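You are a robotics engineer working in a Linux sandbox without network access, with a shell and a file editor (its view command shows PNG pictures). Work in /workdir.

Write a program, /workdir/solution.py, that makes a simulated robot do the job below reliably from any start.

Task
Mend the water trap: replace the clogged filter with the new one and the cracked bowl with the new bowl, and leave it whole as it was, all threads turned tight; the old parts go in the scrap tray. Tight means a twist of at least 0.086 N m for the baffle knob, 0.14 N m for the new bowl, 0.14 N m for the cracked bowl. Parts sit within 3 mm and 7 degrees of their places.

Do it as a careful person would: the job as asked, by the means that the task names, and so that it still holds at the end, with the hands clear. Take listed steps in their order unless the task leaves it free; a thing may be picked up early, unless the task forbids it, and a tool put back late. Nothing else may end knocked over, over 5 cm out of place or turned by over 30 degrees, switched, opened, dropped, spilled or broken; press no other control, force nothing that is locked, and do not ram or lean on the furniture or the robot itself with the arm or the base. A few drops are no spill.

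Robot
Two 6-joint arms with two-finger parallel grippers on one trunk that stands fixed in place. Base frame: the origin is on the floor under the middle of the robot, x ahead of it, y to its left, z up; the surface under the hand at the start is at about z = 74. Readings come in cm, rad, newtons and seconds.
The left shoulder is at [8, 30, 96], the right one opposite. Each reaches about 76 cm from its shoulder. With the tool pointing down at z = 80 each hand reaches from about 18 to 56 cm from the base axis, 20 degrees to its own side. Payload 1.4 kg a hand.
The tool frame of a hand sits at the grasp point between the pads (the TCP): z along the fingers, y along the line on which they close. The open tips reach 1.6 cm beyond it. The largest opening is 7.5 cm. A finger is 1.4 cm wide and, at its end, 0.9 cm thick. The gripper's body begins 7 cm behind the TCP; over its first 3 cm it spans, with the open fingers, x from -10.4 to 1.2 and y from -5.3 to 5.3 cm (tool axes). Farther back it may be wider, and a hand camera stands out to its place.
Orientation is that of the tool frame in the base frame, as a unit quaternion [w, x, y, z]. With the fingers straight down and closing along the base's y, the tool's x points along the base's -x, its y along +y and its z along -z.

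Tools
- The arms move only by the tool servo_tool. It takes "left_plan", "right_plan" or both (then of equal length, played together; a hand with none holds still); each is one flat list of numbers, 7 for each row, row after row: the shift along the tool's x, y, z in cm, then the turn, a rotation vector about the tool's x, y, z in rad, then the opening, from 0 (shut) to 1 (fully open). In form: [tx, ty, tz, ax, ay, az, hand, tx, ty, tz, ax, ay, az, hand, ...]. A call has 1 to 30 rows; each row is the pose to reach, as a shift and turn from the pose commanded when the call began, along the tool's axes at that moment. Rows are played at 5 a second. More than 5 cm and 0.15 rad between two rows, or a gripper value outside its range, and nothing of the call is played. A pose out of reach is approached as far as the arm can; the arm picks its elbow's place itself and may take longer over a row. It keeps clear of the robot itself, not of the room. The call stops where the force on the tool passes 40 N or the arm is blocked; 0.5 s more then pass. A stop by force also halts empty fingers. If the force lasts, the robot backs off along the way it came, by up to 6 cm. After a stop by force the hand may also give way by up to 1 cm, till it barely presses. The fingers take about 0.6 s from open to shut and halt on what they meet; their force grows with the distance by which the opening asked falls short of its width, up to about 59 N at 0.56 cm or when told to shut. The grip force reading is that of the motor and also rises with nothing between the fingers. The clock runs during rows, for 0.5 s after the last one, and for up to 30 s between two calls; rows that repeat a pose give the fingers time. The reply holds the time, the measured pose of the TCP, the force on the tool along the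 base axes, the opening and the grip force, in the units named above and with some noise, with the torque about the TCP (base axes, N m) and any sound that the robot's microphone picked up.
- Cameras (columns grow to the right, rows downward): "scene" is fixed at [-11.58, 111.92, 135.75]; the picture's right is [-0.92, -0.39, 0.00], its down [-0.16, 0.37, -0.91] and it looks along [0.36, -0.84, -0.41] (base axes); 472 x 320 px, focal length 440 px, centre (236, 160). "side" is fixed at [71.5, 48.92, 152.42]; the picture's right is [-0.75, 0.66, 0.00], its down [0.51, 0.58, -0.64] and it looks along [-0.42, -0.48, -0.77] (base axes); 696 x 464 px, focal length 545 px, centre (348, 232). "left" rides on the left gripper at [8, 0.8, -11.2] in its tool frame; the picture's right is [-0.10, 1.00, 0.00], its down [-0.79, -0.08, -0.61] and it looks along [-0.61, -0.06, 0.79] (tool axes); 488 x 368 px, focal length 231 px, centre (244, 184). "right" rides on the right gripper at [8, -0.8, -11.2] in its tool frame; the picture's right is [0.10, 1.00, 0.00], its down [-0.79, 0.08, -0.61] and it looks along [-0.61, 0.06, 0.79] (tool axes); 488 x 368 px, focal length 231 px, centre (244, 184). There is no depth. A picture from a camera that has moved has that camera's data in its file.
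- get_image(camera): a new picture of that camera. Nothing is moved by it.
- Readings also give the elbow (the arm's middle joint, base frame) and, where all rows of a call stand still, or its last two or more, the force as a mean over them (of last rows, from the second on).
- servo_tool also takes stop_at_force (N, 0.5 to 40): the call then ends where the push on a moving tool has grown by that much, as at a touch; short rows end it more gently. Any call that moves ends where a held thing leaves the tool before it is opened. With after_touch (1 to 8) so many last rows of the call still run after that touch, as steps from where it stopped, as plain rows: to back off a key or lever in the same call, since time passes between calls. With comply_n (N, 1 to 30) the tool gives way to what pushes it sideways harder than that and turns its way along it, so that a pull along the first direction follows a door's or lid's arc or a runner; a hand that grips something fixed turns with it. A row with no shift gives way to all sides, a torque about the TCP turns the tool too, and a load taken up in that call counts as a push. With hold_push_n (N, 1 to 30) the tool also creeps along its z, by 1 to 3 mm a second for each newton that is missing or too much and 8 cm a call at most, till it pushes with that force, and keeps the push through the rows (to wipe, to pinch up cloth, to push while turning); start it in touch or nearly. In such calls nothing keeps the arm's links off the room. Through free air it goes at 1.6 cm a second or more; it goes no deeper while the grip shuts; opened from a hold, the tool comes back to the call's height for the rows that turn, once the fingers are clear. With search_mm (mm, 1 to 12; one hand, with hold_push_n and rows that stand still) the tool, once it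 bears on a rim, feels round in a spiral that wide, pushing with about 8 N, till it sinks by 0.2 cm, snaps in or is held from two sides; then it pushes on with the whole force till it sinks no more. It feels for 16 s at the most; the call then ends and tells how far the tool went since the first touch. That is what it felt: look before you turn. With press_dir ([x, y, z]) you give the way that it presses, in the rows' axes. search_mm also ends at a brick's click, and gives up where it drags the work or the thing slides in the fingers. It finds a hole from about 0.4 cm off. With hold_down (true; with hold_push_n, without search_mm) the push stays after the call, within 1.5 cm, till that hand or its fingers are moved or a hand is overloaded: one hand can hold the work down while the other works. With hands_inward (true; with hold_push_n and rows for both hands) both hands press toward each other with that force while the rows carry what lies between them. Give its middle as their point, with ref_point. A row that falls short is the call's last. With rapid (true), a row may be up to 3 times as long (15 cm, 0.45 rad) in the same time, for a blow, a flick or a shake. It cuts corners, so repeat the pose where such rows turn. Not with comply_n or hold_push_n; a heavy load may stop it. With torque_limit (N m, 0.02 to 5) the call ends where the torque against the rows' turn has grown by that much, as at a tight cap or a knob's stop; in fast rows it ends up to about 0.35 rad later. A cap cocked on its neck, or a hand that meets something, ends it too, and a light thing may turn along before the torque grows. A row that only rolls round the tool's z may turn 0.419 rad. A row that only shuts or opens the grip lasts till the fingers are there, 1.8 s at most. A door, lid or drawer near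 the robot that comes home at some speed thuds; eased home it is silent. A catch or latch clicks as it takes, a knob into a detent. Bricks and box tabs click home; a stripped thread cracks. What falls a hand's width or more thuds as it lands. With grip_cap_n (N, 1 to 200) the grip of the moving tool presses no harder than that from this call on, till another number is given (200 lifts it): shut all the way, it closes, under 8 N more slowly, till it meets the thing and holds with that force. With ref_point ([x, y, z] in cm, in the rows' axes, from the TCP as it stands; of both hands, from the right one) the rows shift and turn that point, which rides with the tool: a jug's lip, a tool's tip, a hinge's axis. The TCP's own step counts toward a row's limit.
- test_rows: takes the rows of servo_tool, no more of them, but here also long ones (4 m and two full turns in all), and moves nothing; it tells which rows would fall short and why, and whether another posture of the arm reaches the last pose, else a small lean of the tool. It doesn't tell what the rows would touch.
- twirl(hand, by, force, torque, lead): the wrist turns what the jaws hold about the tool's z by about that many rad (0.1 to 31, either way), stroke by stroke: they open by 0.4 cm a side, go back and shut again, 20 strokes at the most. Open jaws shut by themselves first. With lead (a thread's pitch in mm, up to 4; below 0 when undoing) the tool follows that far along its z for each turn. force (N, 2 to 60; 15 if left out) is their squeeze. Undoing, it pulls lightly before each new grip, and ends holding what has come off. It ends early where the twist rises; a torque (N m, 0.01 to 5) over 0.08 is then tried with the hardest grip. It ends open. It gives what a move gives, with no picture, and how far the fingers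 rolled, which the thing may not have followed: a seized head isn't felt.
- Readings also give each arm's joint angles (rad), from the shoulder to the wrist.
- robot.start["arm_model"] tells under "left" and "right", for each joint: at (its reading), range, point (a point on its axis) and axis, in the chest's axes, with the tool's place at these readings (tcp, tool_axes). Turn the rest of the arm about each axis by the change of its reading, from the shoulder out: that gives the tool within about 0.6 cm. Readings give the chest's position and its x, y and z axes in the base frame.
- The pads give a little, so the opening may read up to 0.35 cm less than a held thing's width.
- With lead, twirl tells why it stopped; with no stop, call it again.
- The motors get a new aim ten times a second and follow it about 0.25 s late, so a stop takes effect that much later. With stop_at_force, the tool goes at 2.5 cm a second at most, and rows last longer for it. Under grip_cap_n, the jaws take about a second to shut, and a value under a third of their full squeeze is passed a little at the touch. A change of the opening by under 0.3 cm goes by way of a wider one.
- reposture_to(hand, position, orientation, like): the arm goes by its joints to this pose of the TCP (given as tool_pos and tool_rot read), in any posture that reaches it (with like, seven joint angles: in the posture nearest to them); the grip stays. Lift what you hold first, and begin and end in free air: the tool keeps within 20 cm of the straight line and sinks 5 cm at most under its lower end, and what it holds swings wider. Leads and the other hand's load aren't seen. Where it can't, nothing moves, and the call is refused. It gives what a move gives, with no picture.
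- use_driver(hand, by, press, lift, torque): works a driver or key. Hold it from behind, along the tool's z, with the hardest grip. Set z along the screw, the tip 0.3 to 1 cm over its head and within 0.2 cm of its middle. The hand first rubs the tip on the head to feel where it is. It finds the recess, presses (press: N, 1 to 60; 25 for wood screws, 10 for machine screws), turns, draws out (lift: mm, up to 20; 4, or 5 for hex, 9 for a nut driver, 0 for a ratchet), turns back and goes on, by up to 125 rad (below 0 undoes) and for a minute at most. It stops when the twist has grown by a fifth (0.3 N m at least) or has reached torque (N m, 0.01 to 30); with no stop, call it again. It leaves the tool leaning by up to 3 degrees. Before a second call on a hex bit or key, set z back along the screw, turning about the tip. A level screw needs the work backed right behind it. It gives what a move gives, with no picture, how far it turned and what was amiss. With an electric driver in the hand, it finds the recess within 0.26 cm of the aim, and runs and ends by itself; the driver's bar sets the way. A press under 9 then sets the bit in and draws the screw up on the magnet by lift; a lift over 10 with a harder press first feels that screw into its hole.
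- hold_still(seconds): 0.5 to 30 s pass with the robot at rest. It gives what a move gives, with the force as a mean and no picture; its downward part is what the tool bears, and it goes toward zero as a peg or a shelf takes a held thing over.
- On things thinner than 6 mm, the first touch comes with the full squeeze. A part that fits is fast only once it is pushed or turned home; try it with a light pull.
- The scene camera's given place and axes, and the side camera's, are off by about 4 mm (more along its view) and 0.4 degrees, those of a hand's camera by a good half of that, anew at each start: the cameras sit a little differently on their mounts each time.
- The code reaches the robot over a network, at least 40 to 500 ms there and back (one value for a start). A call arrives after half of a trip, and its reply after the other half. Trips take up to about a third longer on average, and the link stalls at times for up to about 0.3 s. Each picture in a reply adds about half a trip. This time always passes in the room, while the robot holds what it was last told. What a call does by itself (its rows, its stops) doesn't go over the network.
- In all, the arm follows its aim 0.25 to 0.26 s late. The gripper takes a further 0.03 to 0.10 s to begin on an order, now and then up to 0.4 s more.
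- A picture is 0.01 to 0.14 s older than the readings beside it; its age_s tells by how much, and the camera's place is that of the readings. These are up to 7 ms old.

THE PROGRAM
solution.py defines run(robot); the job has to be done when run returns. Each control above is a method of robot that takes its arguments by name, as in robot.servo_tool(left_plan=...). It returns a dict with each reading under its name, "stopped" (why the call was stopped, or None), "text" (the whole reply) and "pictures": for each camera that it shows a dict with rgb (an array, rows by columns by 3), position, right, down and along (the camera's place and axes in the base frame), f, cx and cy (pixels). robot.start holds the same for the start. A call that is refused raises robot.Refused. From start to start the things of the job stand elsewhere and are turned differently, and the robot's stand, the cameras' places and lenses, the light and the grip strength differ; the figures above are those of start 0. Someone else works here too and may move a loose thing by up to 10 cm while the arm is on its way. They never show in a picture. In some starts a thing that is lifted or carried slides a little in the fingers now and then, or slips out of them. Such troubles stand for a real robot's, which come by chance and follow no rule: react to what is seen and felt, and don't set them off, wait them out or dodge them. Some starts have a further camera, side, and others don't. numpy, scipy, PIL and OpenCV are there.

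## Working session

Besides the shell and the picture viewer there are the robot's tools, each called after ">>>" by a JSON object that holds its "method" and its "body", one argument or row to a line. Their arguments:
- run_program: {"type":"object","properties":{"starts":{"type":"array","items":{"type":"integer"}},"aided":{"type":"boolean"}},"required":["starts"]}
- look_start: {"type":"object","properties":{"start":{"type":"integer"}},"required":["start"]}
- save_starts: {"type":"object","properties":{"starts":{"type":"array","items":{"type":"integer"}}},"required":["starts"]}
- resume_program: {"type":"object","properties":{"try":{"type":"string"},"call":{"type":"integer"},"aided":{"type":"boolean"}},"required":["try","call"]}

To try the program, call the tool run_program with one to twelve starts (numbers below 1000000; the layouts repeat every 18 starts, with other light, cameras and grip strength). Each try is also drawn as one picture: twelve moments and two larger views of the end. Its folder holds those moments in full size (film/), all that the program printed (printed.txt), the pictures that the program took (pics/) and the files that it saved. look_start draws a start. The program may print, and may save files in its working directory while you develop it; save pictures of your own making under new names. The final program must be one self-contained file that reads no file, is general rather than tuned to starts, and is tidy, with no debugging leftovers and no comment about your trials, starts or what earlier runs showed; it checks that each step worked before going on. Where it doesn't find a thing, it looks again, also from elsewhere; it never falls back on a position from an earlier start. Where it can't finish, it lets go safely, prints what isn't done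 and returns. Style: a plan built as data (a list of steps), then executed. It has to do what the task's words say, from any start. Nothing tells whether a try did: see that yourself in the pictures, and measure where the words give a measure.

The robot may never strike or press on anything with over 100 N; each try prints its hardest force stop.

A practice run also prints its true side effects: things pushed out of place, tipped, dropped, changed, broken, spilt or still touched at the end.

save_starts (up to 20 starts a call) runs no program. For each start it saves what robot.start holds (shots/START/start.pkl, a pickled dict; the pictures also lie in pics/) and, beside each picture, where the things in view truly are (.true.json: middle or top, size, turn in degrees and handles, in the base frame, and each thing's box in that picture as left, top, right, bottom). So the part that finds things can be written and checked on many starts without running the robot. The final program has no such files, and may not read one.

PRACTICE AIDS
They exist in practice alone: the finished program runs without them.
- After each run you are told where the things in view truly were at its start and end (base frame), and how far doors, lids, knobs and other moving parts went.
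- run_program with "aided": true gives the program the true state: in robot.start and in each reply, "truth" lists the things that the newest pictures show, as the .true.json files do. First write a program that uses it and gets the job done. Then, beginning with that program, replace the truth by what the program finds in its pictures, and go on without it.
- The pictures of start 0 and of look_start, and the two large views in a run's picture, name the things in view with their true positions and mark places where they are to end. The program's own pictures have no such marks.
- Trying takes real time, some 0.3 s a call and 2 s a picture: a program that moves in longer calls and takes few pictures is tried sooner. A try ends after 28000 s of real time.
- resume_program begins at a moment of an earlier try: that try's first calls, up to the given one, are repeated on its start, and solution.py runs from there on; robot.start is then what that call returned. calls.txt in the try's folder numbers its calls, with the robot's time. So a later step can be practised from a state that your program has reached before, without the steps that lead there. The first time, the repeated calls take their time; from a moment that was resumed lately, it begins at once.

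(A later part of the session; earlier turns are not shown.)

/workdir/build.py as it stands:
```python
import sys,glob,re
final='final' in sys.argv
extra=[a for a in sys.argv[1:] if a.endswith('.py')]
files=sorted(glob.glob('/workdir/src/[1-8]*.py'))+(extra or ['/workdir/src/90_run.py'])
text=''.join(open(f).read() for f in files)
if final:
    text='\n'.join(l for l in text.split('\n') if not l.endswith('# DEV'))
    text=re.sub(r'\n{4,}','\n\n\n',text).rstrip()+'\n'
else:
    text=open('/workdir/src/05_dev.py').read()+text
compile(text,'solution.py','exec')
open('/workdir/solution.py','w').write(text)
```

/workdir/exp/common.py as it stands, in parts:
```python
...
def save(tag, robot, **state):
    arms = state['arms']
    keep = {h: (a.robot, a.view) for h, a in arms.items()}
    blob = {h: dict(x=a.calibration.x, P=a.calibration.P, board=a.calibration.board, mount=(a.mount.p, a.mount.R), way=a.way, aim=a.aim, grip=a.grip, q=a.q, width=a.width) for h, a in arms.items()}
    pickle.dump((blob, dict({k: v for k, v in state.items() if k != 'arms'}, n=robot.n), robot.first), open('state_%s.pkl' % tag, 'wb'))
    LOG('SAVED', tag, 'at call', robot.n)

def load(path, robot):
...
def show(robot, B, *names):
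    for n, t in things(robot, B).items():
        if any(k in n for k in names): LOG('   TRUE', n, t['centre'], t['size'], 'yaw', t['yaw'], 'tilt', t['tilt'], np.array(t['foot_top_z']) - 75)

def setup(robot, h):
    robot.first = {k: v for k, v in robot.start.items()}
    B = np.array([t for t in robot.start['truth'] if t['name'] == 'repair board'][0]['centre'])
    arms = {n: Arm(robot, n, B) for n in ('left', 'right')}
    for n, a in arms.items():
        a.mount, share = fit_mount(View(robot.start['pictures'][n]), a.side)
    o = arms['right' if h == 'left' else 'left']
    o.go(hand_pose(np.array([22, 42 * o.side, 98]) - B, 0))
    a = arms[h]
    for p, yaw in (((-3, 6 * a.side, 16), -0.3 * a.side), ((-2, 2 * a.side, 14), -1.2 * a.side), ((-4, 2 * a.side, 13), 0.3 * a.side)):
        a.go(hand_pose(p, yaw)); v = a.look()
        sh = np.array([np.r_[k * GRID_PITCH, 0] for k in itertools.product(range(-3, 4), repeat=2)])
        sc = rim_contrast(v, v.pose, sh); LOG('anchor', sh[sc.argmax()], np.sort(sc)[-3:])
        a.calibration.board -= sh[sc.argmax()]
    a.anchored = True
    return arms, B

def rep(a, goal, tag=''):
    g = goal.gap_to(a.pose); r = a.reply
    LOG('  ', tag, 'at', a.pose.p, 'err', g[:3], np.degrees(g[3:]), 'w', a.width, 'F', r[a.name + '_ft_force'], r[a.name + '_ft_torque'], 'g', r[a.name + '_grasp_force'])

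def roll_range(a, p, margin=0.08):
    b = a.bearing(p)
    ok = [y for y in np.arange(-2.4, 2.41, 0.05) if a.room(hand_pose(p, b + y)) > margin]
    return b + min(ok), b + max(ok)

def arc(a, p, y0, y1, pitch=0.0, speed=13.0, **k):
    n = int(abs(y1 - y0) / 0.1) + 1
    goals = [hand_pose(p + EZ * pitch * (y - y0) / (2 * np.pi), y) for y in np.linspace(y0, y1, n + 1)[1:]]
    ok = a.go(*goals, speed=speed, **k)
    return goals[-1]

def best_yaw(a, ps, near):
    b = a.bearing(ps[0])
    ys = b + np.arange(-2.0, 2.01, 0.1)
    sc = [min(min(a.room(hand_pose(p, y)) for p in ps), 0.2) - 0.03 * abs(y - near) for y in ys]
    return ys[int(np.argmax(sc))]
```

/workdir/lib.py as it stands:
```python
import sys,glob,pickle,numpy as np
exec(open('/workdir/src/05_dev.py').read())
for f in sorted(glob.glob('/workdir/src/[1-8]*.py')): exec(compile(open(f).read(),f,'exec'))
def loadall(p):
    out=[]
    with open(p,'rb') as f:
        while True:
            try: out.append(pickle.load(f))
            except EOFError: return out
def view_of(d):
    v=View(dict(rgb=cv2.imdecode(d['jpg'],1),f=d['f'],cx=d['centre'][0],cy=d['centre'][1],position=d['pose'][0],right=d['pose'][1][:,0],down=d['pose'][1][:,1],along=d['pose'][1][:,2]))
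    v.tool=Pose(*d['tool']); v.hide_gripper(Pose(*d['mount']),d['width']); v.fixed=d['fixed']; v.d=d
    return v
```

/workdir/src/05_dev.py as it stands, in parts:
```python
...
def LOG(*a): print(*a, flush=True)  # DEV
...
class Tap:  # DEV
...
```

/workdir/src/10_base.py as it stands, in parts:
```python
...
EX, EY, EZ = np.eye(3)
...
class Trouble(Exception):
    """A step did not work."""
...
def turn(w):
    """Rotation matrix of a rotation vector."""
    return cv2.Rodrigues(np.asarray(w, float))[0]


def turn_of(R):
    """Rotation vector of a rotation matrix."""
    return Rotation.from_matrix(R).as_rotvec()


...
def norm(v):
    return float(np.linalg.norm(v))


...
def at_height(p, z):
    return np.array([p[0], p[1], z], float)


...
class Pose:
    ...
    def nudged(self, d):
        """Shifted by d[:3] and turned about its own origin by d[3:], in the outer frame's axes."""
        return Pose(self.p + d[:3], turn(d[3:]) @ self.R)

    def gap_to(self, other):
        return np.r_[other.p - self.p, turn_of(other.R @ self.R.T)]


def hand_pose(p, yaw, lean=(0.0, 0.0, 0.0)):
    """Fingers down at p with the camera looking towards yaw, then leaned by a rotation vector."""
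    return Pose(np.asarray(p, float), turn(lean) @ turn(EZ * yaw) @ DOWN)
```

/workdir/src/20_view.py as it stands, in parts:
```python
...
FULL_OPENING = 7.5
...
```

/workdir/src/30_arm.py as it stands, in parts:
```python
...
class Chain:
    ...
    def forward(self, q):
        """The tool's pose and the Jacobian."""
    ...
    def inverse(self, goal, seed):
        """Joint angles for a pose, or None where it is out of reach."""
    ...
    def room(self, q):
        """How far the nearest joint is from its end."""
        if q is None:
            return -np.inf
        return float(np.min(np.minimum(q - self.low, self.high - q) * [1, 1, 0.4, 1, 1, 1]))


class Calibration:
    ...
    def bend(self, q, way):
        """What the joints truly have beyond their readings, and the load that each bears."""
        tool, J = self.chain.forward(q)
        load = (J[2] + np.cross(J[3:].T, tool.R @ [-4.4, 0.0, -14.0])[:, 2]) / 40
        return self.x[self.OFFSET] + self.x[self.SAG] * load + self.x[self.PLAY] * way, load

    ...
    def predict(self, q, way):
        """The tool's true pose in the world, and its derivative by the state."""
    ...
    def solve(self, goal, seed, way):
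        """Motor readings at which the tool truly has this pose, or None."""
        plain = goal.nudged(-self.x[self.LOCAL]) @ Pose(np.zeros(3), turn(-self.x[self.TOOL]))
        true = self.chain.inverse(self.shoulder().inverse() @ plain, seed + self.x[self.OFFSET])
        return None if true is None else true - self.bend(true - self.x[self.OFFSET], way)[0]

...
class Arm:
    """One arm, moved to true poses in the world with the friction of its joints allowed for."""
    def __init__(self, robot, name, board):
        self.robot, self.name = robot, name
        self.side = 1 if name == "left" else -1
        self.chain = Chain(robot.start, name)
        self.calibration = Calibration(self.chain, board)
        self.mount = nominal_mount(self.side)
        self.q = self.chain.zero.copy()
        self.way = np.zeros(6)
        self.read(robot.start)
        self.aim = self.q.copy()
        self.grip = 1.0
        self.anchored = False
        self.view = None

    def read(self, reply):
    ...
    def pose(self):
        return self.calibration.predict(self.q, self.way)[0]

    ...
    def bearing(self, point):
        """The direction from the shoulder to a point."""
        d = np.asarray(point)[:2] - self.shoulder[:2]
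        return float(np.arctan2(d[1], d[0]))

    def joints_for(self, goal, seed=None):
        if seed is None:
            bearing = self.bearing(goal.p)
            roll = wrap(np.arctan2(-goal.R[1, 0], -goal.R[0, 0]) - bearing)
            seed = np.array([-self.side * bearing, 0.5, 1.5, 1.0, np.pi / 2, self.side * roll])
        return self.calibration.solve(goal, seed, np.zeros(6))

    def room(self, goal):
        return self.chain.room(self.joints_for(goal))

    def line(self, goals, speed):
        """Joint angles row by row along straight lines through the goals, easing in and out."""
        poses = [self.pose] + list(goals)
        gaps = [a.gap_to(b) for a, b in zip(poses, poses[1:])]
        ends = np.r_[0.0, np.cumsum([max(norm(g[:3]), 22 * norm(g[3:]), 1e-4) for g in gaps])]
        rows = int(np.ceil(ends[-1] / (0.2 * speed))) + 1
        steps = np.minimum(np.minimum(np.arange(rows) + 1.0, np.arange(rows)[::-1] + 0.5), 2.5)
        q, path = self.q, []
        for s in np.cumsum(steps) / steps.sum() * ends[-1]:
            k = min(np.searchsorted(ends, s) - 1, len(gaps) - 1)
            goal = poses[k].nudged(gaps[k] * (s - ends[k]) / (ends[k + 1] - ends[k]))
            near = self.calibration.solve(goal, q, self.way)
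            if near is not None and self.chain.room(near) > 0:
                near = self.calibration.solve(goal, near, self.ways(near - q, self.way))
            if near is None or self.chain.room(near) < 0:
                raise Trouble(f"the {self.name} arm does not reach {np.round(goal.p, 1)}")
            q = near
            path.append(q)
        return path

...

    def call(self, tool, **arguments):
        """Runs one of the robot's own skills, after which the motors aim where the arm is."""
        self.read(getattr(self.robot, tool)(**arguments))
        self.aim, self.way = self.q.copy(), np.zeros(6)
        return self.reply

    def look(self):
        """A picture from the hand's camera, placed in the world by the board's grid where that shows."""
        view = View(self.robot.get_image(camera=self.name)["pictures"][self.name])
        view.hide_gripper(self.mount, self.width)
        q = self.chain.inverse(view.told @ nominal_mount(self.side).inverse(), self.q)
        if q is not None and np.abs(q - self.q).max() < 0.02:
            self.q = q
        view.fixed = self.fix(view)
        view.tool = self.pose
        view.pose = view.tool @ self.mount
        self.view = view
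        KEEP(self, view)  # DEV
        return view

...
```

```bash
cd /workdir; head -6 runs/014_start9/printed.txt; grep '^[CDE]' runs/014_start9/printed.txt | sort | tr -d ','
```

```text
[[  5.98  30.    91.9 ]
 [  7.48  28.68  95.99]
 [ 11.49  25.14 121.84]
 [ 30.26   8.64 125.29]
 [ 33.24   6.02 117.9 ]
 [ 30.28   8.62 114.36]]
C 33 [[-0.2 -2.2 0.2] [-0.7 -1.8 0.7] [-1.8 0.3] [0.6 0.4] [-0.9 0.4]] big [-0.8 -0.4 0.1] dz -6.3 drift [0.0 -0.0]
C 33 [[-0.2 1.1 -2.4] [-0.5 0.4 -1.9] [-1.2 1.0] [0.3 0.0] [-1.5 0.0]] big [-1.9 -0.6 -0.5] dz -6.2 drift [-0.1 0.4]
C 33 [[-0.6 1.8 -3.4] [-1.0 0.1 -2.5] [-1.8 0.7] [-0.1 -0.3] [0.2 1.3]] big [-2.8 -0.1 -1.4] dz -5.9 drift [-0.0 -0.4]
C 33 [[-1.1 -2.1 -3.3] [-1.3 -0.5 -2.3] [0.3 -0.2] [-0.5 0.2] [-1.8 0.0]] big [0.6 -0.8 0.5] dz -3.9 drift [0.2 -0.2]
C 44 [[-0.4 1.7 -3.4] [-0.7 0.1 -4.1] [-0.6 -1.6] [-1.4 -0.0] [0.6 -0.1]] big [1.0 -1.2 -3.0] dz -6.2 drift [-0.4 0.1]
C 44 [[-0.6 0.8 -2.7] [-0.7 0.1 -1.7] [0.8 -1.1] [1.9 -0.1] [-0.4 -0.8]] big [1.4 0.0 -8.1] dz -7.1 drift [-0.3 0.4]
C 44 [[-3.4 2.2 -5.2] [-0.8 1.1 -2.7] [1.1 -0.0] [0.8 0.8] [-0.7 0.1]] big [0.3 -1.8 -5.1] dz -6.9 drift [0.2 0.4]
C 44 [[3.6 -1.5 -0.2] [4.2 -0.8 0.9] [-2.7 -0.0] [-0.4 0.1] [-0.0 -0.3]] big [-1.0 -0.1 0.3] dz -4.5 drift [-0.9 0.1]
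D 33 [[-0.2 -0.2 -4.2] [-1.4 0.9 -3.8] [-1.0 1.3] [-0.7 1.0] [-0.5 0.8]] big [-1.4 -0.0 -2.3] dz -5.5 drift [-0.2 0.5]
D 33 [[0.5 1.2 -1.1] [0.1 0.9 -1.6] [-0.0 1.0] [0.5 0.4] [0.2 -0.6]] big [1.1 -0.1 -1.1] dz -4.6 drift [0.4 -0.3]
D 33 [[1.0 -0.2 -3.8] [0.4 0.0 -3.0] [-2.3 -0.1] [-1.8 0.0] [-1.8 -0.3]] big [0.4 -0.5 -0.5] dz -6.3 drift [-0.3 0.3]
D 33 [[1.4 -2.0 -1.7] [1.4 -1.3 -0.9] [-1.3 1.0] [-0.8 0.9] [-0.8 1.0]] big [-2.0 -0.1 -0.4] dz -5.4 drift [-0.3 -0.3]
D 44 [[-0.5 2.3 -2.6] [-0.8 0.7 -1.1] [0.1 0.2] [0.6 -0.4] [-0.6 0.2]] big [-1.3 0.1 -1.8] dz -9.5 drift [-0.4 0.1]
D 44 [[-3.5 -1.0 -7.3] [-3.9 -0.7 -7.3] [0.7 -0.9] [-0.4 -0.7] [-0.3 -0.6]] big [1.2 -0.2 -0.4] dz -5.7 drift [0.5 0.4]
D 44 [[1.5 1.7 -1.6] [0.6 1.2 -0.8] [-0.0 0.3] [0.1 -0.4] [0.4 -0.2]] big [0.3 0.4 -3.5] dz -5.5 drift [-0.2 0.1]
D 44 [[2.2 -2.3 -0.0] [1.4 -1.8 1.1] [-2.0 0.2] [-1.6 0.0] [-1.3 0.4]] big [0.3 -0.0 -0.3] dz -13.0 drift [-0.1 0.2]
E 33 [[-0.2 -0.6 -2.7] [-0.6 0.7 -2.0] [0.2 -0.4] [-0.5 0.6] [0.4 0.4]] big [-1.2 0.5 -1.2] dz -7.6 drift [-0.4 -0.0]
E 33 [[-1.4 1.3 -2.6] [-1.5 0.4 -2.0] [-1.7 0.7] [-0.1 -0.9] [-0.6 0.5]] big [-0.2 -0.1 -3.1] dz -8.1 drift [-0.4 -0.4]
E 33 [[1.2 -1.7 -1.9] [0.8 -0.3 -2.6] [-0.6 -1.2] [0.3 1.1] [-0.1 0.8]] big [1.1 -1.3 0.4] dz -3.6 drift [-0.3 0.3]
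E 33 [[3.4 1.4 2.9] [3.1 0.4 3.5] [-1.2 0.6] [1.2 1.0] [0.2 -0.6]] big [-0.5 -0.5 -0.0] dz -5.8 drift [-0.4 0.1]
E 44 [[-1.1 -0.4 -3.7] [-1.8 0.1 -2.3] [-0.5 -0.2] [-1.2 -0.1] [-2.1 -1.7]] big [2.1 -0.5 -14.3] dz -5.9 drift [0.2 0.9]
E 44 [[-1.4 -1.6 0.4] [-0.7 -1.0 4.7] [-1.1 -1.0] [-2.8 0.8] [0.4 -1.3]] big [-0.1 -0.1 -0.4] dz -10.6 drift [-0.6 0.4]
E 44 [[-2.7 -1.6 -4.9] [-3.3 -0.6 -5.0] [1.5 0.7] [-2.0 0.1] [1.4 -0.3]] big [-0.9 -0.1 -5.3] dz -5.9 drift [-0.2 -0.5]
E 44 [[0.3 1.0 -2.7] [-0.2 -0.4 -1.6] [-1.9 -0.3] [0.4 0.5] [0.7 -0.6]] big [-0.3 1.3 -4.4] dz -6.8 drift [-0.8 0.4]
```

```bash
cd /workdir; cat > fr3.py <<'EOF'
from lib import *
np.set_printoptions(precision=1,suppress=True,linewidth=170)
D=[]
for run in sys.argv[1:]:
    first=pickle.load(open(run+'/first.pkl','rb')); calls=loadall(run+'/calls.pkl')
    class R: start=first
    for h in ('left','right'):
        a=Arm(R,h,np.zeros(3)); cmd=a.chain.forward(a.q)[0]; aim=a.q.copy()
        for n,name,k,r in calls:
            if h+'_plan' not in k: continue
            row=np.array(k[h+'_plan']).reshape(-1,7); q0=a.q.copy(); path=[aim]
            for x in row: path.append(a.chain.inverse(cmd@Pose(x[:3],turn(x[3:6])),path[-1]))
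            cmd=cmd@Pose(row[-1,:3],turn(row[-1,3:6])); a.read(r); aim=path[-1]
            D.append(dict(run=run,h=h,path=np.array(path),q0=q0,q=a.q.copy(),load=a.calibration.bend(a.q,0)[1]))
pickle.dump(D,open('fr.pkl','wb'))
for j in range(6):
  for sg in (1,-1):
    for lo,hi in ((0.0,0.008),(0.008,0.02),(0.02,0.05),(0.05,9)):
        X=[(abs(d['load'][1]),1000*sg*(d['path'][-1,j]-d['q'][j])) for d in D if len(d['path'])>3 and lo<sg*(d['q'][j]-d['q0'][j])<=hi and (sg*np.diff(d['path'][-6:,j])>-1e-4).all() and sg*(d['path'][-1,j]-d['path'][-6:][0,j])>0.002]
        if len(X)>5 and lo>0:
            X=np.array(X); p=np.polyfit(X[:,0]-0.95,X[:,1],1); print(j,sg,(lo,hi),len(X),'lag at load .95',round(p[1],1),'slope',round(p[0],1),'sd',round(np.std(X[:,1]-np.polyval(p,X[:,0]-0.95)),1))
EOF
python3 fr3.py runs/012_start14 runs/012_start9 runs/013_start9 runs/014_start9
```

```text
0 1 (0.008, 0.02) 13 lag at load .95 8.1 slope -6.8 sd 1.9
0 1 (0.02, 0.05) 38 lag at load .95 6.8 slope -3.7 sd 1.9
0 1 (0.05, 9) 47 lag at load .95 6.3 slope -9.6 sd 1.9
0 -1 (0.008, 0.02) 64 lag at load .95 6.5 slope -1.6 sd 2.0
0 -1 (0.02, 0.05) 19 lag at load .95 6.0 slope -5.4 sd 2.0
0 -1 (0.05, 9) 49 lag at load .95 4.6 slope -6.5 sd 2.0
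1 1 (0.008, 0.02) 45 lag at load .95 21.7 slope 21.1 sd 3.2
1 1 (0.02, 0.05) 62 lag at load .95 21.0 slope 17.4 sd 3.8
1 1 (0.05, 9) 42 lag at load .95 21.2 slope 26.4 sd 5.7
1 -1 (0.008, 0.02) 17 lag at load .95 27.6 slope 27.3 sd 3.1
1 -1 (0.02, 0.05) 35 lag at load .95 27.7 slope 23.2 sd 3.9
1 -1 (0.05, 9) 33 lag at load .95 28.6 slope 23.0 sd 5.2
2 1 (0.008, 0.02) 55 lag at load .95 10.7 slope -8.9 sd 5.3
2 1 (0.02, 0.05) 35 lag at load .95 12.1 slope -13.3 sd 5.3
2 1 (0.05, 9) 66 lag at load .95 13.5 slope -4.9 sd 6.0
2 -1 (0.008, 0.02) 14 lag at load .95 17.3 slope 16.0 sd 5.8
2 -1 (0.02, 0.05) 49 lag at load .95 20.9 slope 8.0 sd 7.2
2 -1 (0.05, 9) 52 lag at load .95 18.6 slope 3.7 sd 9.5
3 1 (0.008, 0.02) 26 lag at load .95 11.1 slope 7.2 sd 3.4
3 1 (0.02, 0.05) 42 lag at load .95 15.2 slope 6.1 sd 5.3
3 1 (0.05, 9) 64 lag at load .95 13.2 slope 17.4 sd 19.6
3 -1 (0.008, 0.02) 56 lag at load .95 10.9 slope -6.3 sd 3.1
3 -1 (0.02, 0.05) 37 lag at load .95 12.9 slope -5.7 sd 5.0
3 -1 (0.05, 9) 82 lag at load .95 10.7 slope -8.2 sd 4.2
4 1 (0.008, 0.02) 17 lag at load .95 14.2 slope 2.5 sd 1.5
4 1 (0.02, 0.05) 39 lag at load .95 15.7 slope 7.9 sd 3.0
4 -1 (0.008, 0.02) 41 lag at load .95 13.1 slope -0.6 sd 2.0
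4 -1 (0.02, 0.05) 25 lag at load .95 17.3 slope -3.2 sd 2.2
5 1 (0.008, 0.02) 17 lag at load .95 12.5 slope -3.8 sd 1.8
5 1 (0.02, 0.05) 52 lag at load .95 15.1 slope -3.8 sd 2.7
5 1 (0.05, 9) 24 lag at load .95 16.5 slope -0.3 sd 2.6
5 -1 (0.008, 0.02) 45 lag at load .95 11.4 slope 0.7 sd 3.3
5 -1 (0.02, 0.05) 40 lag at load .95 13.7 slope -2.3 sd 2.8
5 -1 (0.05, 9) 34 lag at load .95 12.9 slope 1.5 sd 3.4
```

```bash
cd /workdir; python3 - <<'EOF'
s=open('src/30_arm.py').read()
i=s.index("    def line(self"); j=s.index("    def call(self")
s=s[:i]+'''    def line(self, goals, speed, start=None):
        """Joint angles row by row along straight lines through the goals, easing in and out."""
        q = self.q if start is None else start
        way = self.way
        poses = [self.calibration.predict(q, way)[0]] + list(goals)
        gaps = [a.gap_to(b) for a, b in zip(poses, poses[1:])]
        ends = np.r_[0.0, np.cumsum([max(norm(g[:3]), 20 * norm(g[3:]), 1e-4) for g in gaps])]
        for count in itertools.count(2):
            k = np.arange(count)
            steps = np.minimum(np.minimum(0.6 * (k + 0.7), 0.45 * (k[::-1] + 0.4)), 0.2 * speed)
            if steps.sum() >= ends[-1]:
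                break
        path = []
        for s in np.cumsum(steps) / steps.sum() * ends[-1]:
            k = min(np.searchsorted(ends, s) - 1, len(gaps) - 1)
            goal = poses[k].nudged(gaps[k] * (s - ends[k]) / (ends[k + 1] - ends[k]))
            near = self.calibration.solve(goal, q, way)
            if self.chain.room(near) > 0:
                way = self.ways(near - q, way)
                near = self.calibration.solve(goal, near, way)
            if self.chain.room(near) < 0:
                raise Trouble(f"the {self.name} arm does not reach {np.round(goal.p, 1)}")
            q = near
            path.append(q)
        return path

    def friction(self, q):
        """The middle and half the width of the band of aims within which each joint sticks."""
        load = abs(self.calibration.bend(q, 0.0)[1][1]) - 0.95
        return (q + 1e-3 * np.array([0.0, -3.3, -3.5 - 8 * load, 0.7 + 7 * load, 0.0, 0.0]),
                1e-3 * np.array([6.0 - 6 * load, 24.6 + 22.5 * load, 16.0, 12.5, 15.5, 14.5]))

    @staticmethod
    def ways(change, before):
        return np.clip(before + change / 0.002, -1, 1)

    def leads(self, path):
        """The aims that take the joints along a path: each is led by what its friction takes up."""
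        q, (middle, slack) = self.q, self.friction(self.q)
        lead, aims = np.clip((self.aim - middle) / slack, -1, 1), []
        for row in path:
            lead, q = self.ways(row - q, lead), row
            middle, slack = self.friction(q)
            aims.append(middle + slack * lead)
        return aims

    def play(self, aims, opening=None, rest=1, **options):
        """Sends the motors' aims as rows. False where the call was stopped."""
        grip = self.grip if opening is None else float(np.clip(opening / FULL_OPENING, 0, 1))
        rows, last = [], self.aim
        for aim in aims:
            aim = np.clip(aim, self.chain.low + 0.03, self.chain.high - 0.015)
            gap = self.chain.forward(last)[0].gap_to(self.chain.forward(aim)[0])
            parts = int(max(norm(gap[:3]) / 4.5, norm(gap[3:]) / 0.142)) + 1
            rows += [last + (aim - last) * (k + 1) / parts for k in range(parts)]
            last = aim
        rows += [last] * rest
        for first in range(0, len(rows), 30):
            origin, plan, start = self.chain.forward(self.aim)[0].inverse(), [], self.q
            for aim in rows[first:first + 30]:
                step = origin @ self.chain.forward(aim)[0]
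                plan += [*step.p, *turn_of(step.R), grip]
            self.read(self.robot.servo_tool(**{self.name + "_plan": [float(v) for v in plan]}, **options))
            middle, slack = self.friction(self.q)
            pull = np.clip(1.5 * (aim - middle) / slack, -1, 1)
            self.way = np.where(np.abs(pull) == 1, pull, self.ways(self.q - start, self.way))
            self.aim, self.grip = aim, grip
            if self.reply["stopped"] or "out of reach" in self.reply["text"]:
                self.aim = self.q.copy()
                return False
        return True

    def go(self, *goals, speed=12.0, **options):
        """Moves to the goals one after the other, in straight lines."""
        path = []
        for goal in goals:
            path += self.line([goal], speed, path[-1] if path else None)
        return self.play(self.leads(path), **options)

    def glide(self, goals, speed=13.0, **options):
        """Moves through the goals without halting."""
        return self.play(self.leads(self.line(goals, speed)), **options)

    def relax(self, **options):
        """Takes the pull off all joints, so that friction holds them firmly."""
        return self.play([self.friction(self.q)[0]], **options)

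    def trim(self, shift, point):
        """Shifts a point of the tool sideways by the wrist alone, which moves more finely than the arm."""
        tool, H = self.calibration.predict(self.q, self.way)
        J = H[:3, 3:5] + np.cross(H[3:, 3:5].T, tool.R @ point).T
        change = np.zeros(6)
        change[3:5] = np.linalg.solve(J[:2], shift[:2])
        middle, slack = self.friction(self.q + change)
        pull = middle + np.sign(change) * (np.abs(change) > 0.0012) * (slack + self.stiff)
        before = self.q
        self.play([pull, pull, pull, middle], rest=0)
        short = (before + change - self.q) * np.sign(change)
        self.stiff = np.clip(self.stiff + 0.6 * np.clip(short, -0.004, 0.004) * (np.abs(change) > 0.0012), -0.006, 0.008)

    def dip_way(self, point):
        """Where a point of the tool goes for each cm that the shoulder alone lowers it."""
        tool, H = self.calibration.predict(self.q, self.way)
        way = H[:3, 1] + np.cross(H[3:, 1], tool.R @ point)
        return way / -way[2], -1 / way[2]

    def dip(self, depth, point):
        """Lowers the tool by the shoulder alone: along a known line, however the joint sticks and slips."""
        change = self.dip_way(point)[1] * depth
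        middle, slack = self.friction(self.q)
        joint = np.eye(6)[1]
        count = int(abs(depth) / 0.15) + 2
        return self.play([middle + joint * (np.sign(change) * slack[1] + change * (k + 1) / count) for k in range(count)])

    def jaws(self, opening, rest=3, **options):
        return self.play([], opening, rest, **options)

'''+s[s.index("    def look(self"):]
s=s.replace("        self.anchored = False\n","        self.stiff = np.zeros(6)\n        self.anchored = False\n")
open('src/30_arm.py','w').write(s)
s=open('exp/common.py').read()
s=s.replace("ok = a.go(*goals, speed=speed, **k)","ok = a.glide(goals, speed=speed, **k)")
s=s.replace("        a.calibration.board -= sh[sc.argmax()]\n","")
s=s.replace("    robot.first = {k: v for k, v in robot.start.items()}\n","    robot.first = {k: v for k, v in robot.start.items()}; pickle.dump({k: v for k, v in robot.start.items() if k != 'pictures'}, open('first.pkl', 'wb'))\n")
open('exp/common.py','w').write(s)
EOF
cat > exp/e7.py <<'EOF'

def reach(a, g, tag=''):
    a.go(g, speed=7); e = g.gap_to(a.pose)[:3]; a.relax(rest=0); a.look(); rep(a, g, tag)

def undo(robot, B, a, C, pitch, n, width, name):
    lo, hi = roll_range(a, C); yaw = a.bearing(C); C = C.copy()
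    for k in range(n):
        g = arc(a, C, yaw, lo, opening=width); e = g.gap_to(a.pose)[:3]
        a.jaws(0, grip_cap_n=20)
        g = arc(a, C, lo, hi, pitch); LOG('  back', e, 'turn', g.gap_to(a.pose)[:3], 'lag', 1000 * (a.aim - a.q)[5], a.reply['left_ft_torque'][2])
        a.look(); show(robot, B, name)
        a.jaws(width); yaw = hi; C[2] += pitch * (hi - lo) / 2 / np.pi
    arc(a, C, yaw, a.bearing(C))
    return C

def run(robot):
    robot = Tap(robot); h = 'left'
    arms, B = setup(robot, h); a = arms[h]
    C = np.array([-5.0, 1.5, 0]); mid = a.bearing(C); H = lambda p, z, y=mid: hand_pose(at_height(p, z), y)
    a.go(H(C, 13)); reach(a, H(C, 6.5), 'bowl')
    undo(robot, B, a, at_height(C, 6.5), 0.2, 4, 6.2, 'crack')
    a.relax(); a.jaws(0, grip_cap_n=20); a.go(H(C, 14), speed=5); a.look()
    T = np.array([-1.0, -13.0, 0]); y2 = best_yaw(a, [T + EZ * 12, T + EZ * 4], mid)
    a.go(H(T, 12, y2)); a.look(); reach(a, H(T, 3.6, y2), 'tray'); a.jaws(5.5); a.go(H(T, 13, y2)); a.look(); show(robot, B, 'crack')
    a.go(H(C, 12)); reach(a, H(C, 8.2), 'knob')
    undo(robot, B, a, at_height(C, 8.2), 0.1, 10, 4.5, 'knob')
    reach(a, H(C, 8.7), 'knob'); a.jaws(0, grip_cap_n=15); a.look(); a.go(H(C, 11), speed=5); a.look(); show(robot, B, 'knob', 'head')
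    P = np.array([3.0, 6.0, 0])
    a.go(H(P, 11)); reach(a, H(P, 1.5), 'park'); a.jaws(4.5); a.go(H(P, 11), H(C, 11)); reach(a, H(C, 6.4), 'filter')
    a.jaws(0, grip_cap_n=10); a.go(H(C, 11), speed=4); a.look()
    T = np.array([-8.5, -13, 0]); y2 = best_yaw(a, [T + EZ * 11, T + EZ * 3], mid)
    a.go(H(T, 11, y2)); reach(a, H(T, 2.7, y2), 'tray'); a.jaws(3.5); a.go(H(T, 11, y2)); a.look(); show(robot, B, 'clog')
    a.go(H(C, 12), opening=7.5); a.look()
    F = np.array([21.6, 27.6, 75.2]) - B; y3 = best_yaw(a, [at_height(F, 12), at_height(F, 1)], a.bearing(F))
    a.go(H(F, 12, y3)); a.look(); reach(a, H(F, 5, y3)); reach(a, H(F, 1.3, y3), 'new filter'); a.jaws(0, grip_cap_n=12); a.look(); rep(a, a.pose); show(robot, B, 'new f')
    a.go(H(F, 12, y3), H(C, 12)); a.look(); show(robot, B, 'new f', 'head')
    save('g', robot, arms=arms, B=B, yaw=mid)
EOF
python3 build.py exp/common.py exp/e7.py
```

```text
(no output)
```

>>> {"method": "run_program", "body": {
  "starts": [14],
  "aided": true
}}

```text
start 14: the program ran to its end; ended at 441 s after 165 calls; force stops 0; side effects: none; picture: runs/015_start14/film.png
truly, at the start (base frame, cm): new filter middle [21.6, 27.6, 75.2], turned -87.0 degrees; new bowl middle [28.7, 23.0, 78.6], turned 38.0 degrees; cracked bowl middle [30.5, 6.5, 81.6], turned -90.0 degrees; scrap tray top [31.0, -8.0, 75.4], turned -90.0 degrees; water trap head middle [30.0, 6.5, 78.7], turned -90.0 degrees; scrap tray middle [31.0, -8.0, 76.2], turned -90.0 degrees; repair board middle [35.5, 5.0, 75.0], turned -90.0 degrees; trap leaflet middle [66.8, 4.8, 87.3], turned -86.0 degrees
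truly, at the end (base frame, cm): swirl vane middle [30.5, 6.4, 78.6], turned -90.0 degrees; new filter middle [21.6, 27.6, 75.2], turned -87.0 degrees; baffle knob middle [38.3, 11.0, 75.7], turned 128.0 degrees; new bowl middle [28.7, 23.0, 78.6], turned 38.0 degrees; clogged filter middle [27.4, -7.9, 76.6], turned -89.0 degrees; cracked bowl middle [35.1, -7.6, 79.0], turned -158.0 degrees; scrap tray top [31.5, -7.5, 75.4], turned -89.0 degrees; water trap head middle [30.1, 6.5, 78.7], turned -90.0 degrees; repair board middle [35.5, 5.0, 75.0], turned -90.0 degrees; scrap tray middle [31.5, -7.5, 76.2], turned -89.0 degrees
.18  0.09 -0.23] w 2.5 F [-1.4, 0.5, -0.2] [-0.01, -0.03, -0.02] g 13.3
fix left pw 0.91 n 1228 surprise 3 [ 0.04  0.08 -0.02] [0.03 0.01 0.18]
   filter at [-5.    1.5   6.52] err [ 0.   -0.    0.12] [0.11 0.2  0.21] w 4.52 F [-1.6, 2.6, -0.8] [-0.02, -0.03, -0.02] g 0.1
fix left pw 0.85 n 1144 surprise 1 [-0.01 -0.06  0.  ] [-0.07  0.05 -0.08]
fix left pw 0.89 n 518 surprise 1 [-0.04  0.02 -0.  ] [ 0.11 -0.05  0.05]
   tray at [ -8.36 -13.13   2.84] err [ 0.14 -0.13  0.14] [0.15 0.07 0.27] w 1.77 F [-1.7, 2.3, -0.6] [-0.01, 0.02, 0.0] g 13.6
fix left pw 0.90 n 603 surprise 2 [-0.05 -0.07 -0.04] [ 0.02  0.02 -0.03]
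   TRUE clogged filter [ -8.1 -12.9   1.6] [1.9, 1.9, 2.4] yaw -89.0 tilt 0 [0.4 2.8]
fix left pw 0.84 n 1267 surprise 0 [-0.01 -0.03  0.02] [-0.05  0.04 -0.04]
   [154 servo_tool t=429] None ["left hand out of reach, approached as far as the arm can: row 13 (row 13: the arm would meet the robot's body; short by 1.1 cm and 0.035 rad)"]
fix left pw 0.77 n 240 surprise 1 [0.06 0.08 0.06] [ 0.01 -0.12  0.05]
   [156 servo_tool t=430] None ["left hand out of reach, approached as far as the arm can: row 1 (row 1: the arm would meet the robot's body; short by 1.2 cm and 0.017 rad)"]
fix left pw 0.77 n 204 surprise 2 [ 0.02 -0.02 -0.03] [-0.12 -0.1   0.02]
    at [-13.08  21.04  12.15] err [ 0.82 -1.56  7.15] [ 0.45 -0.06 -2.77] w 7.48 F [2.3, -1.3, 1.1] [-0.08, -0.02, 0.04] g 0.0
   [159 servo_tool t=433] None ["left hand out of reach, approached as far as the arm can: row 1 (row 1: the arm would meet the robot's body; short by 1.0 cm and 0.017 rad)"]
fix left pw 0.76 n 242 surprise 1 [-0.02  0.02 -0.  ] [-0.07 -0.03  0.  ]
   new filter at [-13.11  21.11  12.14] err [ 0.79 -1.49 10.84] [ 0.39 -0.18 -2.87] w 7.48 F [3.0, -2.0, 1.2] [-0.03, 0.01, 0.05] g 0.1
fix left pw 0.83 n 228 surprise 3 [-0.01 -0.01 -0.01] [-0.07  0.13 -0.02]
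    at [-13.26  21.19  12.09] err [0. 0. 0.] [0. 0. 0.] w 0.02 F [1.6, -1.0, -0.9] [-0.06, -0.01, 0.06] g 0.1
   TRUE new filter [-13.9  22.6   0.2] [1.9, 1.9, 2.4] yaw -87.0 tilt 0 [-1.   1.4]
   [164 servo_tool t=441] None ["left hand out of reach, approached as far as the arm can: row 1 (row 1: the arm would meet the robot's body; short by 1.1 cm and 0.017 rad)"]
fix left pw 0.84 n 255 surprise 35 [-0.1  -0.06 -0.03] [ 0.04  0.26 -0.32]
   TRUE new filter [-13.9  22.6   0.2] [1.9, 1.9, 2.4] yaw -87.0 tilt 0 [-1.   1.4]
   TRUE water trap head [-5.4  1.5  3.7] [7.6, 5.3, 7.5] yaw -90.0 tilt 0 [0.  7.5]
SAVED g at call 165
```

```bash
cd /workdir; grep -v -e '^fix' runs/015_start14/printed.txt | cut -c1-170 | head -42
```

```text
anchor [0.   1.99 0.  ] [23.75 32.05 33.81]
anchor [0.   1.99 0.  ] [25.26 28.97 30.01]
anchor [0. 0. 0.] [17.14 17.74 27.27]
   bowl at [-5.04  1.66  6.46] err [-0.04  0.16 -0.04] [ 0.14 -0.06 -0.14] w 7.5 F [0.5, -1.0, 0.0] [0.02, 0.0, -0.01] g 0.0
  back [-0.16 -0.09 -0.09] turn [ 0.03  0.2  -0.04] lag 25.880020895979072 -0.08
   TRUE cracked bowl [-5.   1.5  6.8] [4.4, 4.3, 7.2] yaw 148.0 tilt 0 [ 3.1 10.4]
  back [-0.1  -0.02 -0.11] turn [ 0.02  0.11 -0.11] lag 19.89696282628639 -0.11
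   TRUE cracked bowl [-5.   1.5  6.9] [4.4, 4.3, 7.2] yaw 26.0 tilt 0 [ 3.3 10.5]
  back [-0.09  0.02 -0.06] turn [-0.04  0.07 -0.01] lag 16.468733924484667 -0.06
   TRUE cracked bowl [-5.   1.5  7. ] [4.4, 4.3, 7.2] yaw -97.0 tilt 0 [ 3.4 10.6]
  back [-0.1  -0.03 -0.09] turn [ 0.    0.1  -0.17] lag 14.432915917529598 -0.04
   TRUE cracked bowl [-5.   1.5  7.1] [4.4, 4.3, 7.2] yaw 141.0 tilt 0 [ 3.5 10.7]
   tray at [ -0.9  -13.09   4.25] err [ 0.1  -0.09  0.65] [ 0.2  -0.09  0.16] w 4.05 F [-4.6, 4.6, -0.2] [-0.05, -0.05, -0.03] g 18.9
   TRUE cracked bowl [ -0.9 -13.1   4. ] [4.4, 4.3, 7.2] yaw -159.0 tilt 0 [0.4 7.6]
   knob at [-5.03  1.49  8.17] err [-0.03 -0.01 -0.03] [ 0.11  0.11 -0.41] w 5.56 F [-0.2, -1.0, -1.1] [-0.02, -0.02, 0.02] g 0.1
  back [-0.17 -0.11 -0.07] turn [-0.09  0.15 -0.05] lag 17.66212644499854 -0.06
   TRUE baffle knob [-5.1  1.5  7.4] [2.6, 2.6, 1.4] yaw 148.0 tilt 1 [6.7 8.1]
  back [-0.12 -0.11  0.  ] turn [-0.02  0.17 -0.06] lag 26.48954513794144 -0.06
   TRUE baffle knob [-5.   1.5  7.4] [2.6, 2.6, 1.4] yaw 26.0 tilt 0 [6.7 8.1]
  back [-0.1   0.01 -0.13] turn [-0.02  0.06 -0.12] lag 17.54637462884179 -0.08
   TRUE baffle knob [-5.   1.5  7.5] [2.6, 2.6, 1.4] yaw -96.0 tilt 0 [6.8 8.2]
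  back [-0.14 -0.05 -0.07] turn [-0.01  0.13 -0.01] lag 12.301104667968632 -0.08
   TRUE baffle knob [-5.   1.5  7.6] [2.6, 2.6, 1.4] yaw 142.0 tilt 0 [6.8 8.3]
  back [-0.1   0.   -0.06] turn [-0.02  0.04 -0.03] lag 24.30764955262954 -0.07
   TRUE baffle knob [-5.   1.5  7.6] [2.6, 2.6, 1.4] yaw 19.0 tilt 0 [6.9 8.3]
  back [-0.1   0.02 -0.11] turn [ 0.02  0.09 -0.13] lag 15.245573917548771 -0.05
   TRUE baffle knob [-5.   1.5  7.7] [2.6, 2.6, 1.4] yaw -103.0 tilt 0 [7.  8.4]
  back [-0.09  0.01 -0.07] turn [ 0.    0.09 -0.04] lag 17.024179286314833 -0.11
   TRUE baffle knob [-5.   1.5  7.8] [2.6, 2.6, 1.4] yaw 135.0 tilt 0 [7.  8.5]
  back [-0.04 -0.01 -0.05] turn [-0.01  0.05 -0.11] lag 20.084344097209605 -0.09
   TRUE baffle knob [-5.   1.5  7.8] [2.6, 2.6, 1.4] yaw 13.0 tilt 0 [7.1 8.5]
  back [-0.15 -0.12 -0.01] turn [-0.02  0.14 -0.05] lag 19.01648865883687 -0.07
   TRUE baffle knob [-5.   1.5  7.9] [2.6, 2.6, 1.4] yaw -109.0 tilt 0 [7.2 8.6]
  back [-0.11 -0.08 -0.  ] turn [ 0.04  0.12 -0.09] lag 18.911623573661053 -0.04
   TRUE baffle knob [-5.   1.5  7.9] [2.6, 2.6, 1.4] yaw 128.0 tilt 0 [7.2 8.6]
   knob at [-4.97  1.44  8.76] err [ 0.03 -0.06  0.06] [-0.1  -0.02 -0.11] w 4.52 F [-2.2, 1.8, -0.5] [0.0, 0.01, 0.0] g 0.1
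   TRUE baffle knob [-5.   1.5 10. ] [2.6, 2.6, 1.4] yaw 128.0 tilt 0 [ 9.3 10.7]
   TRUE water trap head [-5.5  1.5  3.7] [7.6, 5.3, 7.5] yaw -89.0 tilt 0 [0.  7.5]
   park at [2.92 5.95 1.57] err [-0.08 -0.05  0.07] [ 0.18  0.09 -0.23] w 2.5 F [-1.4, 0.5, -0.2] [-0.01, -0.03, -0.02] g 13.3
   filter at [-5.    1.5   6.52] err [ 0.   -0.    0.12] [0.11 0.2  0.21] w 4.52 F [-1.6, 2.6, -0.8] [-0.02, -0.03, -0.02] g 0.1
   tray at [ -8.36 -13.13   2.84] err [ 0.14 -0.13  0.14] [0.15 0.07 0.27] w 1.77 F [-1.7, 2.3, -0.6] [-0.01, 0.02, 0.0] g 13.6
   TRUE clogged filter [ -8.1 -12.9   1.6] [1.9, 1.9, 2.4] yaw -89.0 tilt 0 [0.4 2.8]
```

```bash
cd /workdir; cat > exp/e8.py <<'EOF'

def ask(a, poses):
    origin, plan = a.chain.forward(a.aim)[0].inverse(), []
    for g in poses:
        step = origin @ a.chain.forward(a.joints_for(g))[0]
        plan += [*step.p, *turn_of(step.R), a.grip]
    r = a.robot.robot.test_rows(**{a.name + '_plan': [float(v) for v in plan]}); a.robot.n += 1
    return r

def run(robot):
    robot = Tap(robot); h = 'left'
    arms, st = load('/workdir/runs/015_start14/state_g.pkl', robot); a = arms[h]; B = st['B']; mid = st['yaw']
    a.read(robot.robot.start); a.aim = a.q.copy()
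    C = np.array([-5.0, 1.5, 0]); H = lambda p, z, y=mid: hand_pose(at_height(p, z), y)
    a.go(H(a.pose.p + [5, -3, 0], 12, 0.0), opening=7.5); rep(a, a.pose)
    F = np.array([21.6, 27.6, 75.2]) - B
    for y in (-2.0, -1.5, -1.0, -0.5, 0.5, 1.0, 1.5):
        ps = [H(F, z, y) for z in (12, 8, 4, 1.3)]
        rooms = [a.room(p) for p in ps]
        LOG(y, np.array(rooms))
        if min(rooms) > -1:
            r = ask(a, ps); LOG(list(r.keys()), r['text'])
EOF
python3 build.py exp/common.py exp/e8.py
```

```text
(no output)
```

>>> {"method": "resume_program", "body": {
  "try": "015_start14",
  "call": 165,
  "aided": true
}}

```text
start 14: the program ran to its end; ended at 444 s after 8 calls; force stops 0; side effects: none; picture: runs/016_start14/film.png
truly, at the start (base frame, cm): new filter middle [21.6, 27.6, 75.2], turned -87.0 degrees; new bowl middle [28.7, 23.0, 78.6], turned 38.0 degrees; cracked bowl middle [30.5, 6.5, 81.6], turned -90.0 degrees; scrap tray top [31.0, -8.0, 75.4], turned -90.0 degrees; water trap head middle [30.0, 6.5, 78.7], turned -90.0 degrees; scrap tray middle [31.0, -8.0, 76.2], turned -90.0 degrees; repair board middle [35.5, 5.0, 75.0], turned -90.0 degrees; trap leaflet middle [66.8, 4.8, 87.3], turned -86.0 degrees
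truly, at the end (base frame, cm): swirl vane middle [30.5, 6.4, 78.6], turned -90.0 degrees; new filter middle [21.6, 27.6, 75.2], turned -87.0 degrees; baffle knob middle [38.3, 10.9, 75.7], turned 129.0 degrees; new bowl middle [28.7, 23.0, 78.6], turned 38.0 degrees; clogged filter middle [27.2, -8.3, 76.6], turned -90.0 degrees; cracked bowl middle [34.6, -7.4, 79.0], turned -162.0 degrees; scrap tray top [31.0, -8.0, 75.4], turned -90.0 degrees; water trap head middle [30.1, 6.5, 78.7], turned -90.0 degrees; repair board middle [35.5, 5.0, 75.0], turned -90.0 degrees; scrap tray middle [31.0, -8.0, 76.2], turned -90.0 degrees; trap leaflet middle [66.8, 4.8, 87.3], turned -86.0 degrees
    at [-8.71 18.46 11.96] err [0. 0. 0.] [ 0. -0. -0.] w 7.5 F [-2.3, 2.5, -1.5] [0.01, 0.01, -0.04] g 0.1
-2.0 [0.19 0.14 0.1  0.08]
['stopped', 'text', 'left hand would fall short', 'truth', 'pictures'] left hand would fall short: row 2, 3, 4 (row 2: the arm would meet the robot's body; short by 3.3 cm and 0.0 rad; no clear posture reaches the last pose from here)
-1.5 [0.21 0.17 0.13 0.12]
['stopped', 'text', 'left hand would fall short', 'truth', 'pictures'] left hand would fall short: row 2, 3, 4 (row 2: the arm would meet the robot's body; short by 1.9 cm and 0.0 rad; no clear posture reaches the last pose from here; it does with the tool turned by [-0.052, 0.524, 0.017] rad about the base axes)
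-1.0 [0.23 0.19 0.16 0.14]
['stopped', 'text', 'left hand would fall short', 'truth', 'pictures'] left hand would fall short: row 2, 3, 4 (row 2: the arm would meet the robot's body; short by 1.5 cm and 0.0 rad; no clear posture reaches the last pose from here; it does with the tool turned by [-0.14, 0.209, 0.0] rad about the base axes)
-0.5 [0.24 0.2  0.17 0.16]
['stopped', 'text', 'every row is in reach', 'truth', 'pictures'] every row is in reach
0.5 [0.24 0.2  0.16 0.15]
['stopped', 'text', 'every row is in reach', 'truth', 'pictures'] every row is in reach
1.0 [0.22 0.18 0.14 0.13]
['stopped', 'text', 'left hand would fall short', 'truth', 'pictures'] left hand would fall short: row 2, 3, 4 (row 2: the arm would meet the robot's body; short by 1.4 cm and 0.0 rad; no clear posture reaches the last pose from here; it does with the tool turned by [-0.052, 0.262, 0.017] rad about the base axes)
1.5 [0.2  0.15 0.11 0.1 ]
['stopped', 'text', 'left hand would fall short', 'truth', 'pictures'] left hand would fall short: row 2, 3, 4 (row 2: the arm would meet the robot's body; short by 2.0 cm and 0.0 rad; no clear posture reaches the last pose from here; it does with the tool turned by [0.017, 0.262, 0.017] rad about the base axes)
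```

```bash
cd /workdir; head -c 1500 runs/016_start14/printed.txt
```

```text
    at [-8.71 18.46 11.96] err [0. 0. 0.] [ 0. -0. -0.] w 7.5 F [-2.3, 2.5, -1.5] [0.01, 0.01, -0.04] g 0.1
-2.0 [0.19 0.14 0.1  0.08]
['stopped', 'text', 'left hand would fall short', 'truth', 'pictures'] left hand would fall short: row 2, 3, 4 (row 2: the arm would meet the robot's body; short by 3.3 cm and 0.0 rad; no clear posture reaches the last pose from here)
-1.5 [0.21 0.17 0.13 0.12]
['stopped', 'text', 'left hand would fall short', 'truth', 'pictures'] left hand would fall short: row 2, 3, 4 (row 2: the arm would meet the robot's body; short by 1.9 cm and 0.0 rad; no clear posture reaches the last pose from here; it does with the tool turned by [-0.052, 0.524, 0.017] rad about the base axes)
-1.0 [0.23 0.19 0.16 0.14]
['stopped', 'text', 'left hand would fall short', 'truth', 'pictures'] left hand would fall short: row 2, 3, 4 (row 2: the arm would meet the robot's body; short by 1.5 cm and 0.0 rad; no clear posture reaches the last pose from here; it does with the tool turned by [-0.14, 0.209, 0.0] rad about the base axes)
-0.5 [0.24 0.2  0.17 0.16]
['stopped', 'text', 'every row is in reach', 'truth', 'pictures'] every row is in reach
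0.5 [0.24 0.2  0.16 0.15]
['stopped', 'text', 'every row is in reach', 'truth', 'pictures'] every row is in reach
1.0 [0.22 0.18 0.14 0.13]
['stopped', 'text', 'left hand would fall short', 'truth', 'pictures'] left hand would fall short: row 2, 3, 4 (row 2: the arm would meet the robot's body; short by 1.4 cm and 0.0 rad; no clear 
```

```bash
cd /workdir; cat > exp/e9.py <<'EOF'
import re
def run(robot):
    robot = Tap(robot); B = np.zeros(3)
    arms = {n: Arm(robot, n, B) for n in ('left', 'right')}
    arms['right'].go(hand_pose(np.array([30, -45, 98]), -0.5))
    a = arms['left']; out = []
    for y in (28, 12, 42):
        for yaw in (-2.0, -1.4, -0.7, 0, 0.7, 1.4):
            for lean in (0, 0.35):
                for z in (76, 80, 84, 88, 93):
                    if y != 28 and (lean or z in (80, 93)): continue
                    xs = np.linspace(34, 12, 29)
                    poses = [hand_pose([x, y, z], yaw, EY * lean) for x in xs]
                    poses = [hand_pose([34, 28, 90], 0)] + poses
                    origin, plan = a.chain.forward(a.aim)[0].inverse(), []
                    for g in poses:
                        step = origin @ g; plan += [*step.p, *turn_of(step.R), 1.0]
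                    t = robot.robot.test_rows(left_plan=[float(v) for v in plan])['text']
                    m = re.search(r'\(row (\d+): ([^;]*);', t)
                    x = xs[int(m.group(1)) - 2] if m else 0
                    out.append((y, yaw, lean, z, x, m.group(2) if m else ''))
                LOG(y, yaw, lean, [(o[3], round(float(o[4]), 1), o[5][-12:]) for o in out if o[:3] == (y, yaw, lean)])
    pickle.dump(out, open('body.pkl', 'wb'))
EOF
python3 build.py exp/common.py exp/e9.py
```

```text
(no output)
```

>>> {"method": "run_program", "body": {
  "starts": [14],
  "aided": true
}}

```text
start 14: the program ran to its end; ended at 21 s after 97 calls; force stops 0; side effects: none; picture: runs/017_start14/film.png
truly, at the start (base frame, cm): new filter middle [21.6, 27.6, 75.2], turned -87.0 degrees; new bowl middle [28.7, 23.0, 78.6], turned 38.0 degrees; cracked bowl middle [30.5, 6.5, 81.6], turned -90.0 degrees; scrap tray top [31.0, -8.0, 75.4], turned -90.0 degrees; water trap head middle [30.0, 6.5, 78.7], turned -90.0 degrees; scrap tray middle [31.0, -8.0, 76.2], turned -90.0 degrees; repair board middle [35.5, 5.0, 75.0], turned -90.0 degrees; trap leaflet middle [66.8, 4.8, 87.3], turned -86.0 degrees
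truly, at the end (base frame, cm): new filter middle [21.6, 27.6, 75.2], turned -87.0 degrees; new bowl middle [28.7, 23.0, 78.6], turned 38.0 degrees; cracked bowl middle [30.5, 6.5, 81.6], turned -90.0 degrees; scrap tray top [31.0, -8.0, 75.4], turned -90.0 degrees; water trap head middle [30.0, 6.5, 78.7], turned -90.0 degrees; repair board middle [35.5, 5.0, 75.0], turned -90.0 degrees; scrap tray middle [31.0, -8.0, 76.2], turned -90.0 degrees; trap leaflet middle [66.8, 4.8, 87.3], turned -86.0 degrees
(88, 15.9, "robot's body"), (93, 16.7, "robot's body")]
28 -0.7 0 [(76, 20.6, "robot's body"), (80, 20.6, "robot's body"), (84, 19.9, "robot's body"), (88, 15.9, "robot's body"), (93, 13.6, "robot's body")]
28 -0.7 0.35 [(76, 19.1, "robot's body"), (80, 19.9, "robot's body"), (84, 19.9, "robot's body"), (88, 14.4, "robot's body"), (93, 12.8, "robot's body")]
28 0 0 [(76, 19.9, "robot's body"), (80, 20.6, "robot's body"), (84, 22.2, "robot's body"), (88, 21.4, "robot's body"), (93, 16.7, "robot's body")]
28 0 0.35 [(76, 15.1, "robot's body"), (80, 16.7, "robot's body"), (84, 17.5, "robot's body"), (88, 16.7, "robot's body"), (93, 13.6, "robot's body")]
28 0.7 0 [(76, 20.6, "robot's body"), (80, 20.6, "robot's body"), (84, 19.9, "robot's body"), (88, 15.9, "robot's body"), (93, 15.9, "robot's body")]
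28 0.7 0.35 [(76, 19.1, "robot's body"), (80, 19.9, "robot's body"), (84, 19.9, "robot's body"), (88, 14.4, "robot's body"), (93, 15.1, "robot's body")]
28 1.4 0 [(76, 22.2, "robot's body"), (80, 22.2, "robot's body"), (84, 21.4, "robot's body"), (88, 18.3, "robot's body"), (93, 18.3, "robot's body")]
28 1.4 0.35 [(76, 20.6, "robot's body"), (80, 20.6, "robot's body"), (84, 20.6, "robot's body"), (88, 15.9, "robot's body"), (93, 16.7, "robot's body")]
12 -2.0 0 [(76, 25.4, "robot's body"), (84, 23.0, "robot's body"), (88, 0.0, '')]
12 -2.0 0.35 []
12 -1.4 0 [(76, 22.2, "robot's body"), (84, 21.4, "robot's body"), (88, 0.0, '')]
12 -1.4 0.35 []
12 -0.7 0 [(76, 20.6, "robot's body"), (84, 19.9, "robot's body"), (88, 0.0, '')]
12 -0.7 0.35 []
12 0 0 [(76, 16.7, "robot's body"), (84, 16.7, "robot's body"), (88, 0.0, '')]
12 0 0.35 []
12 0.7 0 [(76, 20.6, "robot's body"), (84, 19.9, "robot's body"), (88, 0.0, '')]
12 0.7 0.35 []
12 1.4 0 [(76, 22.2, 'he shoulder)'), (84, 22.2, 'he shoulder)'), (88, 22.2, 'he shoulder)')]
12 1.4 0.35 []
42 -2.0 0 [(76, 34.0, 'he shoulder)'), (84, 34.0, 'he shoulder)'), (88, 34.0, 'he shoulder)')]
42 -2.0 0.35 []
42 -1.4 0 [(76, 22.2, "robot's body"), (84, 21.4, "robot's body"), (88, 16.7, "robot's body")]
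42 -1.4 0.35 []
42 -0.7 0 [(76, 20.6, "robot's body"), (84, 19.9, "robot's body"), (88, 12.8, "robot's body")]
42 -0.7 0.35 []
42 0 0 [(76, 16.7, "robot's body"), (84, 16.7, "robot's body"), (88, 0.0, '')]
42 0 0.35 []
42 0.7 0 [(76, 18.3, "robot's body"), (84, 16.7, "robot's body"), (88, 15.1, "robot's body")]
42 0.7 0.35 []
42 1.4 0 [(76, 22.2, "robot's body"), (84, 21.4, "robot's body"), (88, 13.6, "robot's body")]
42 1.4 0.35 []
```

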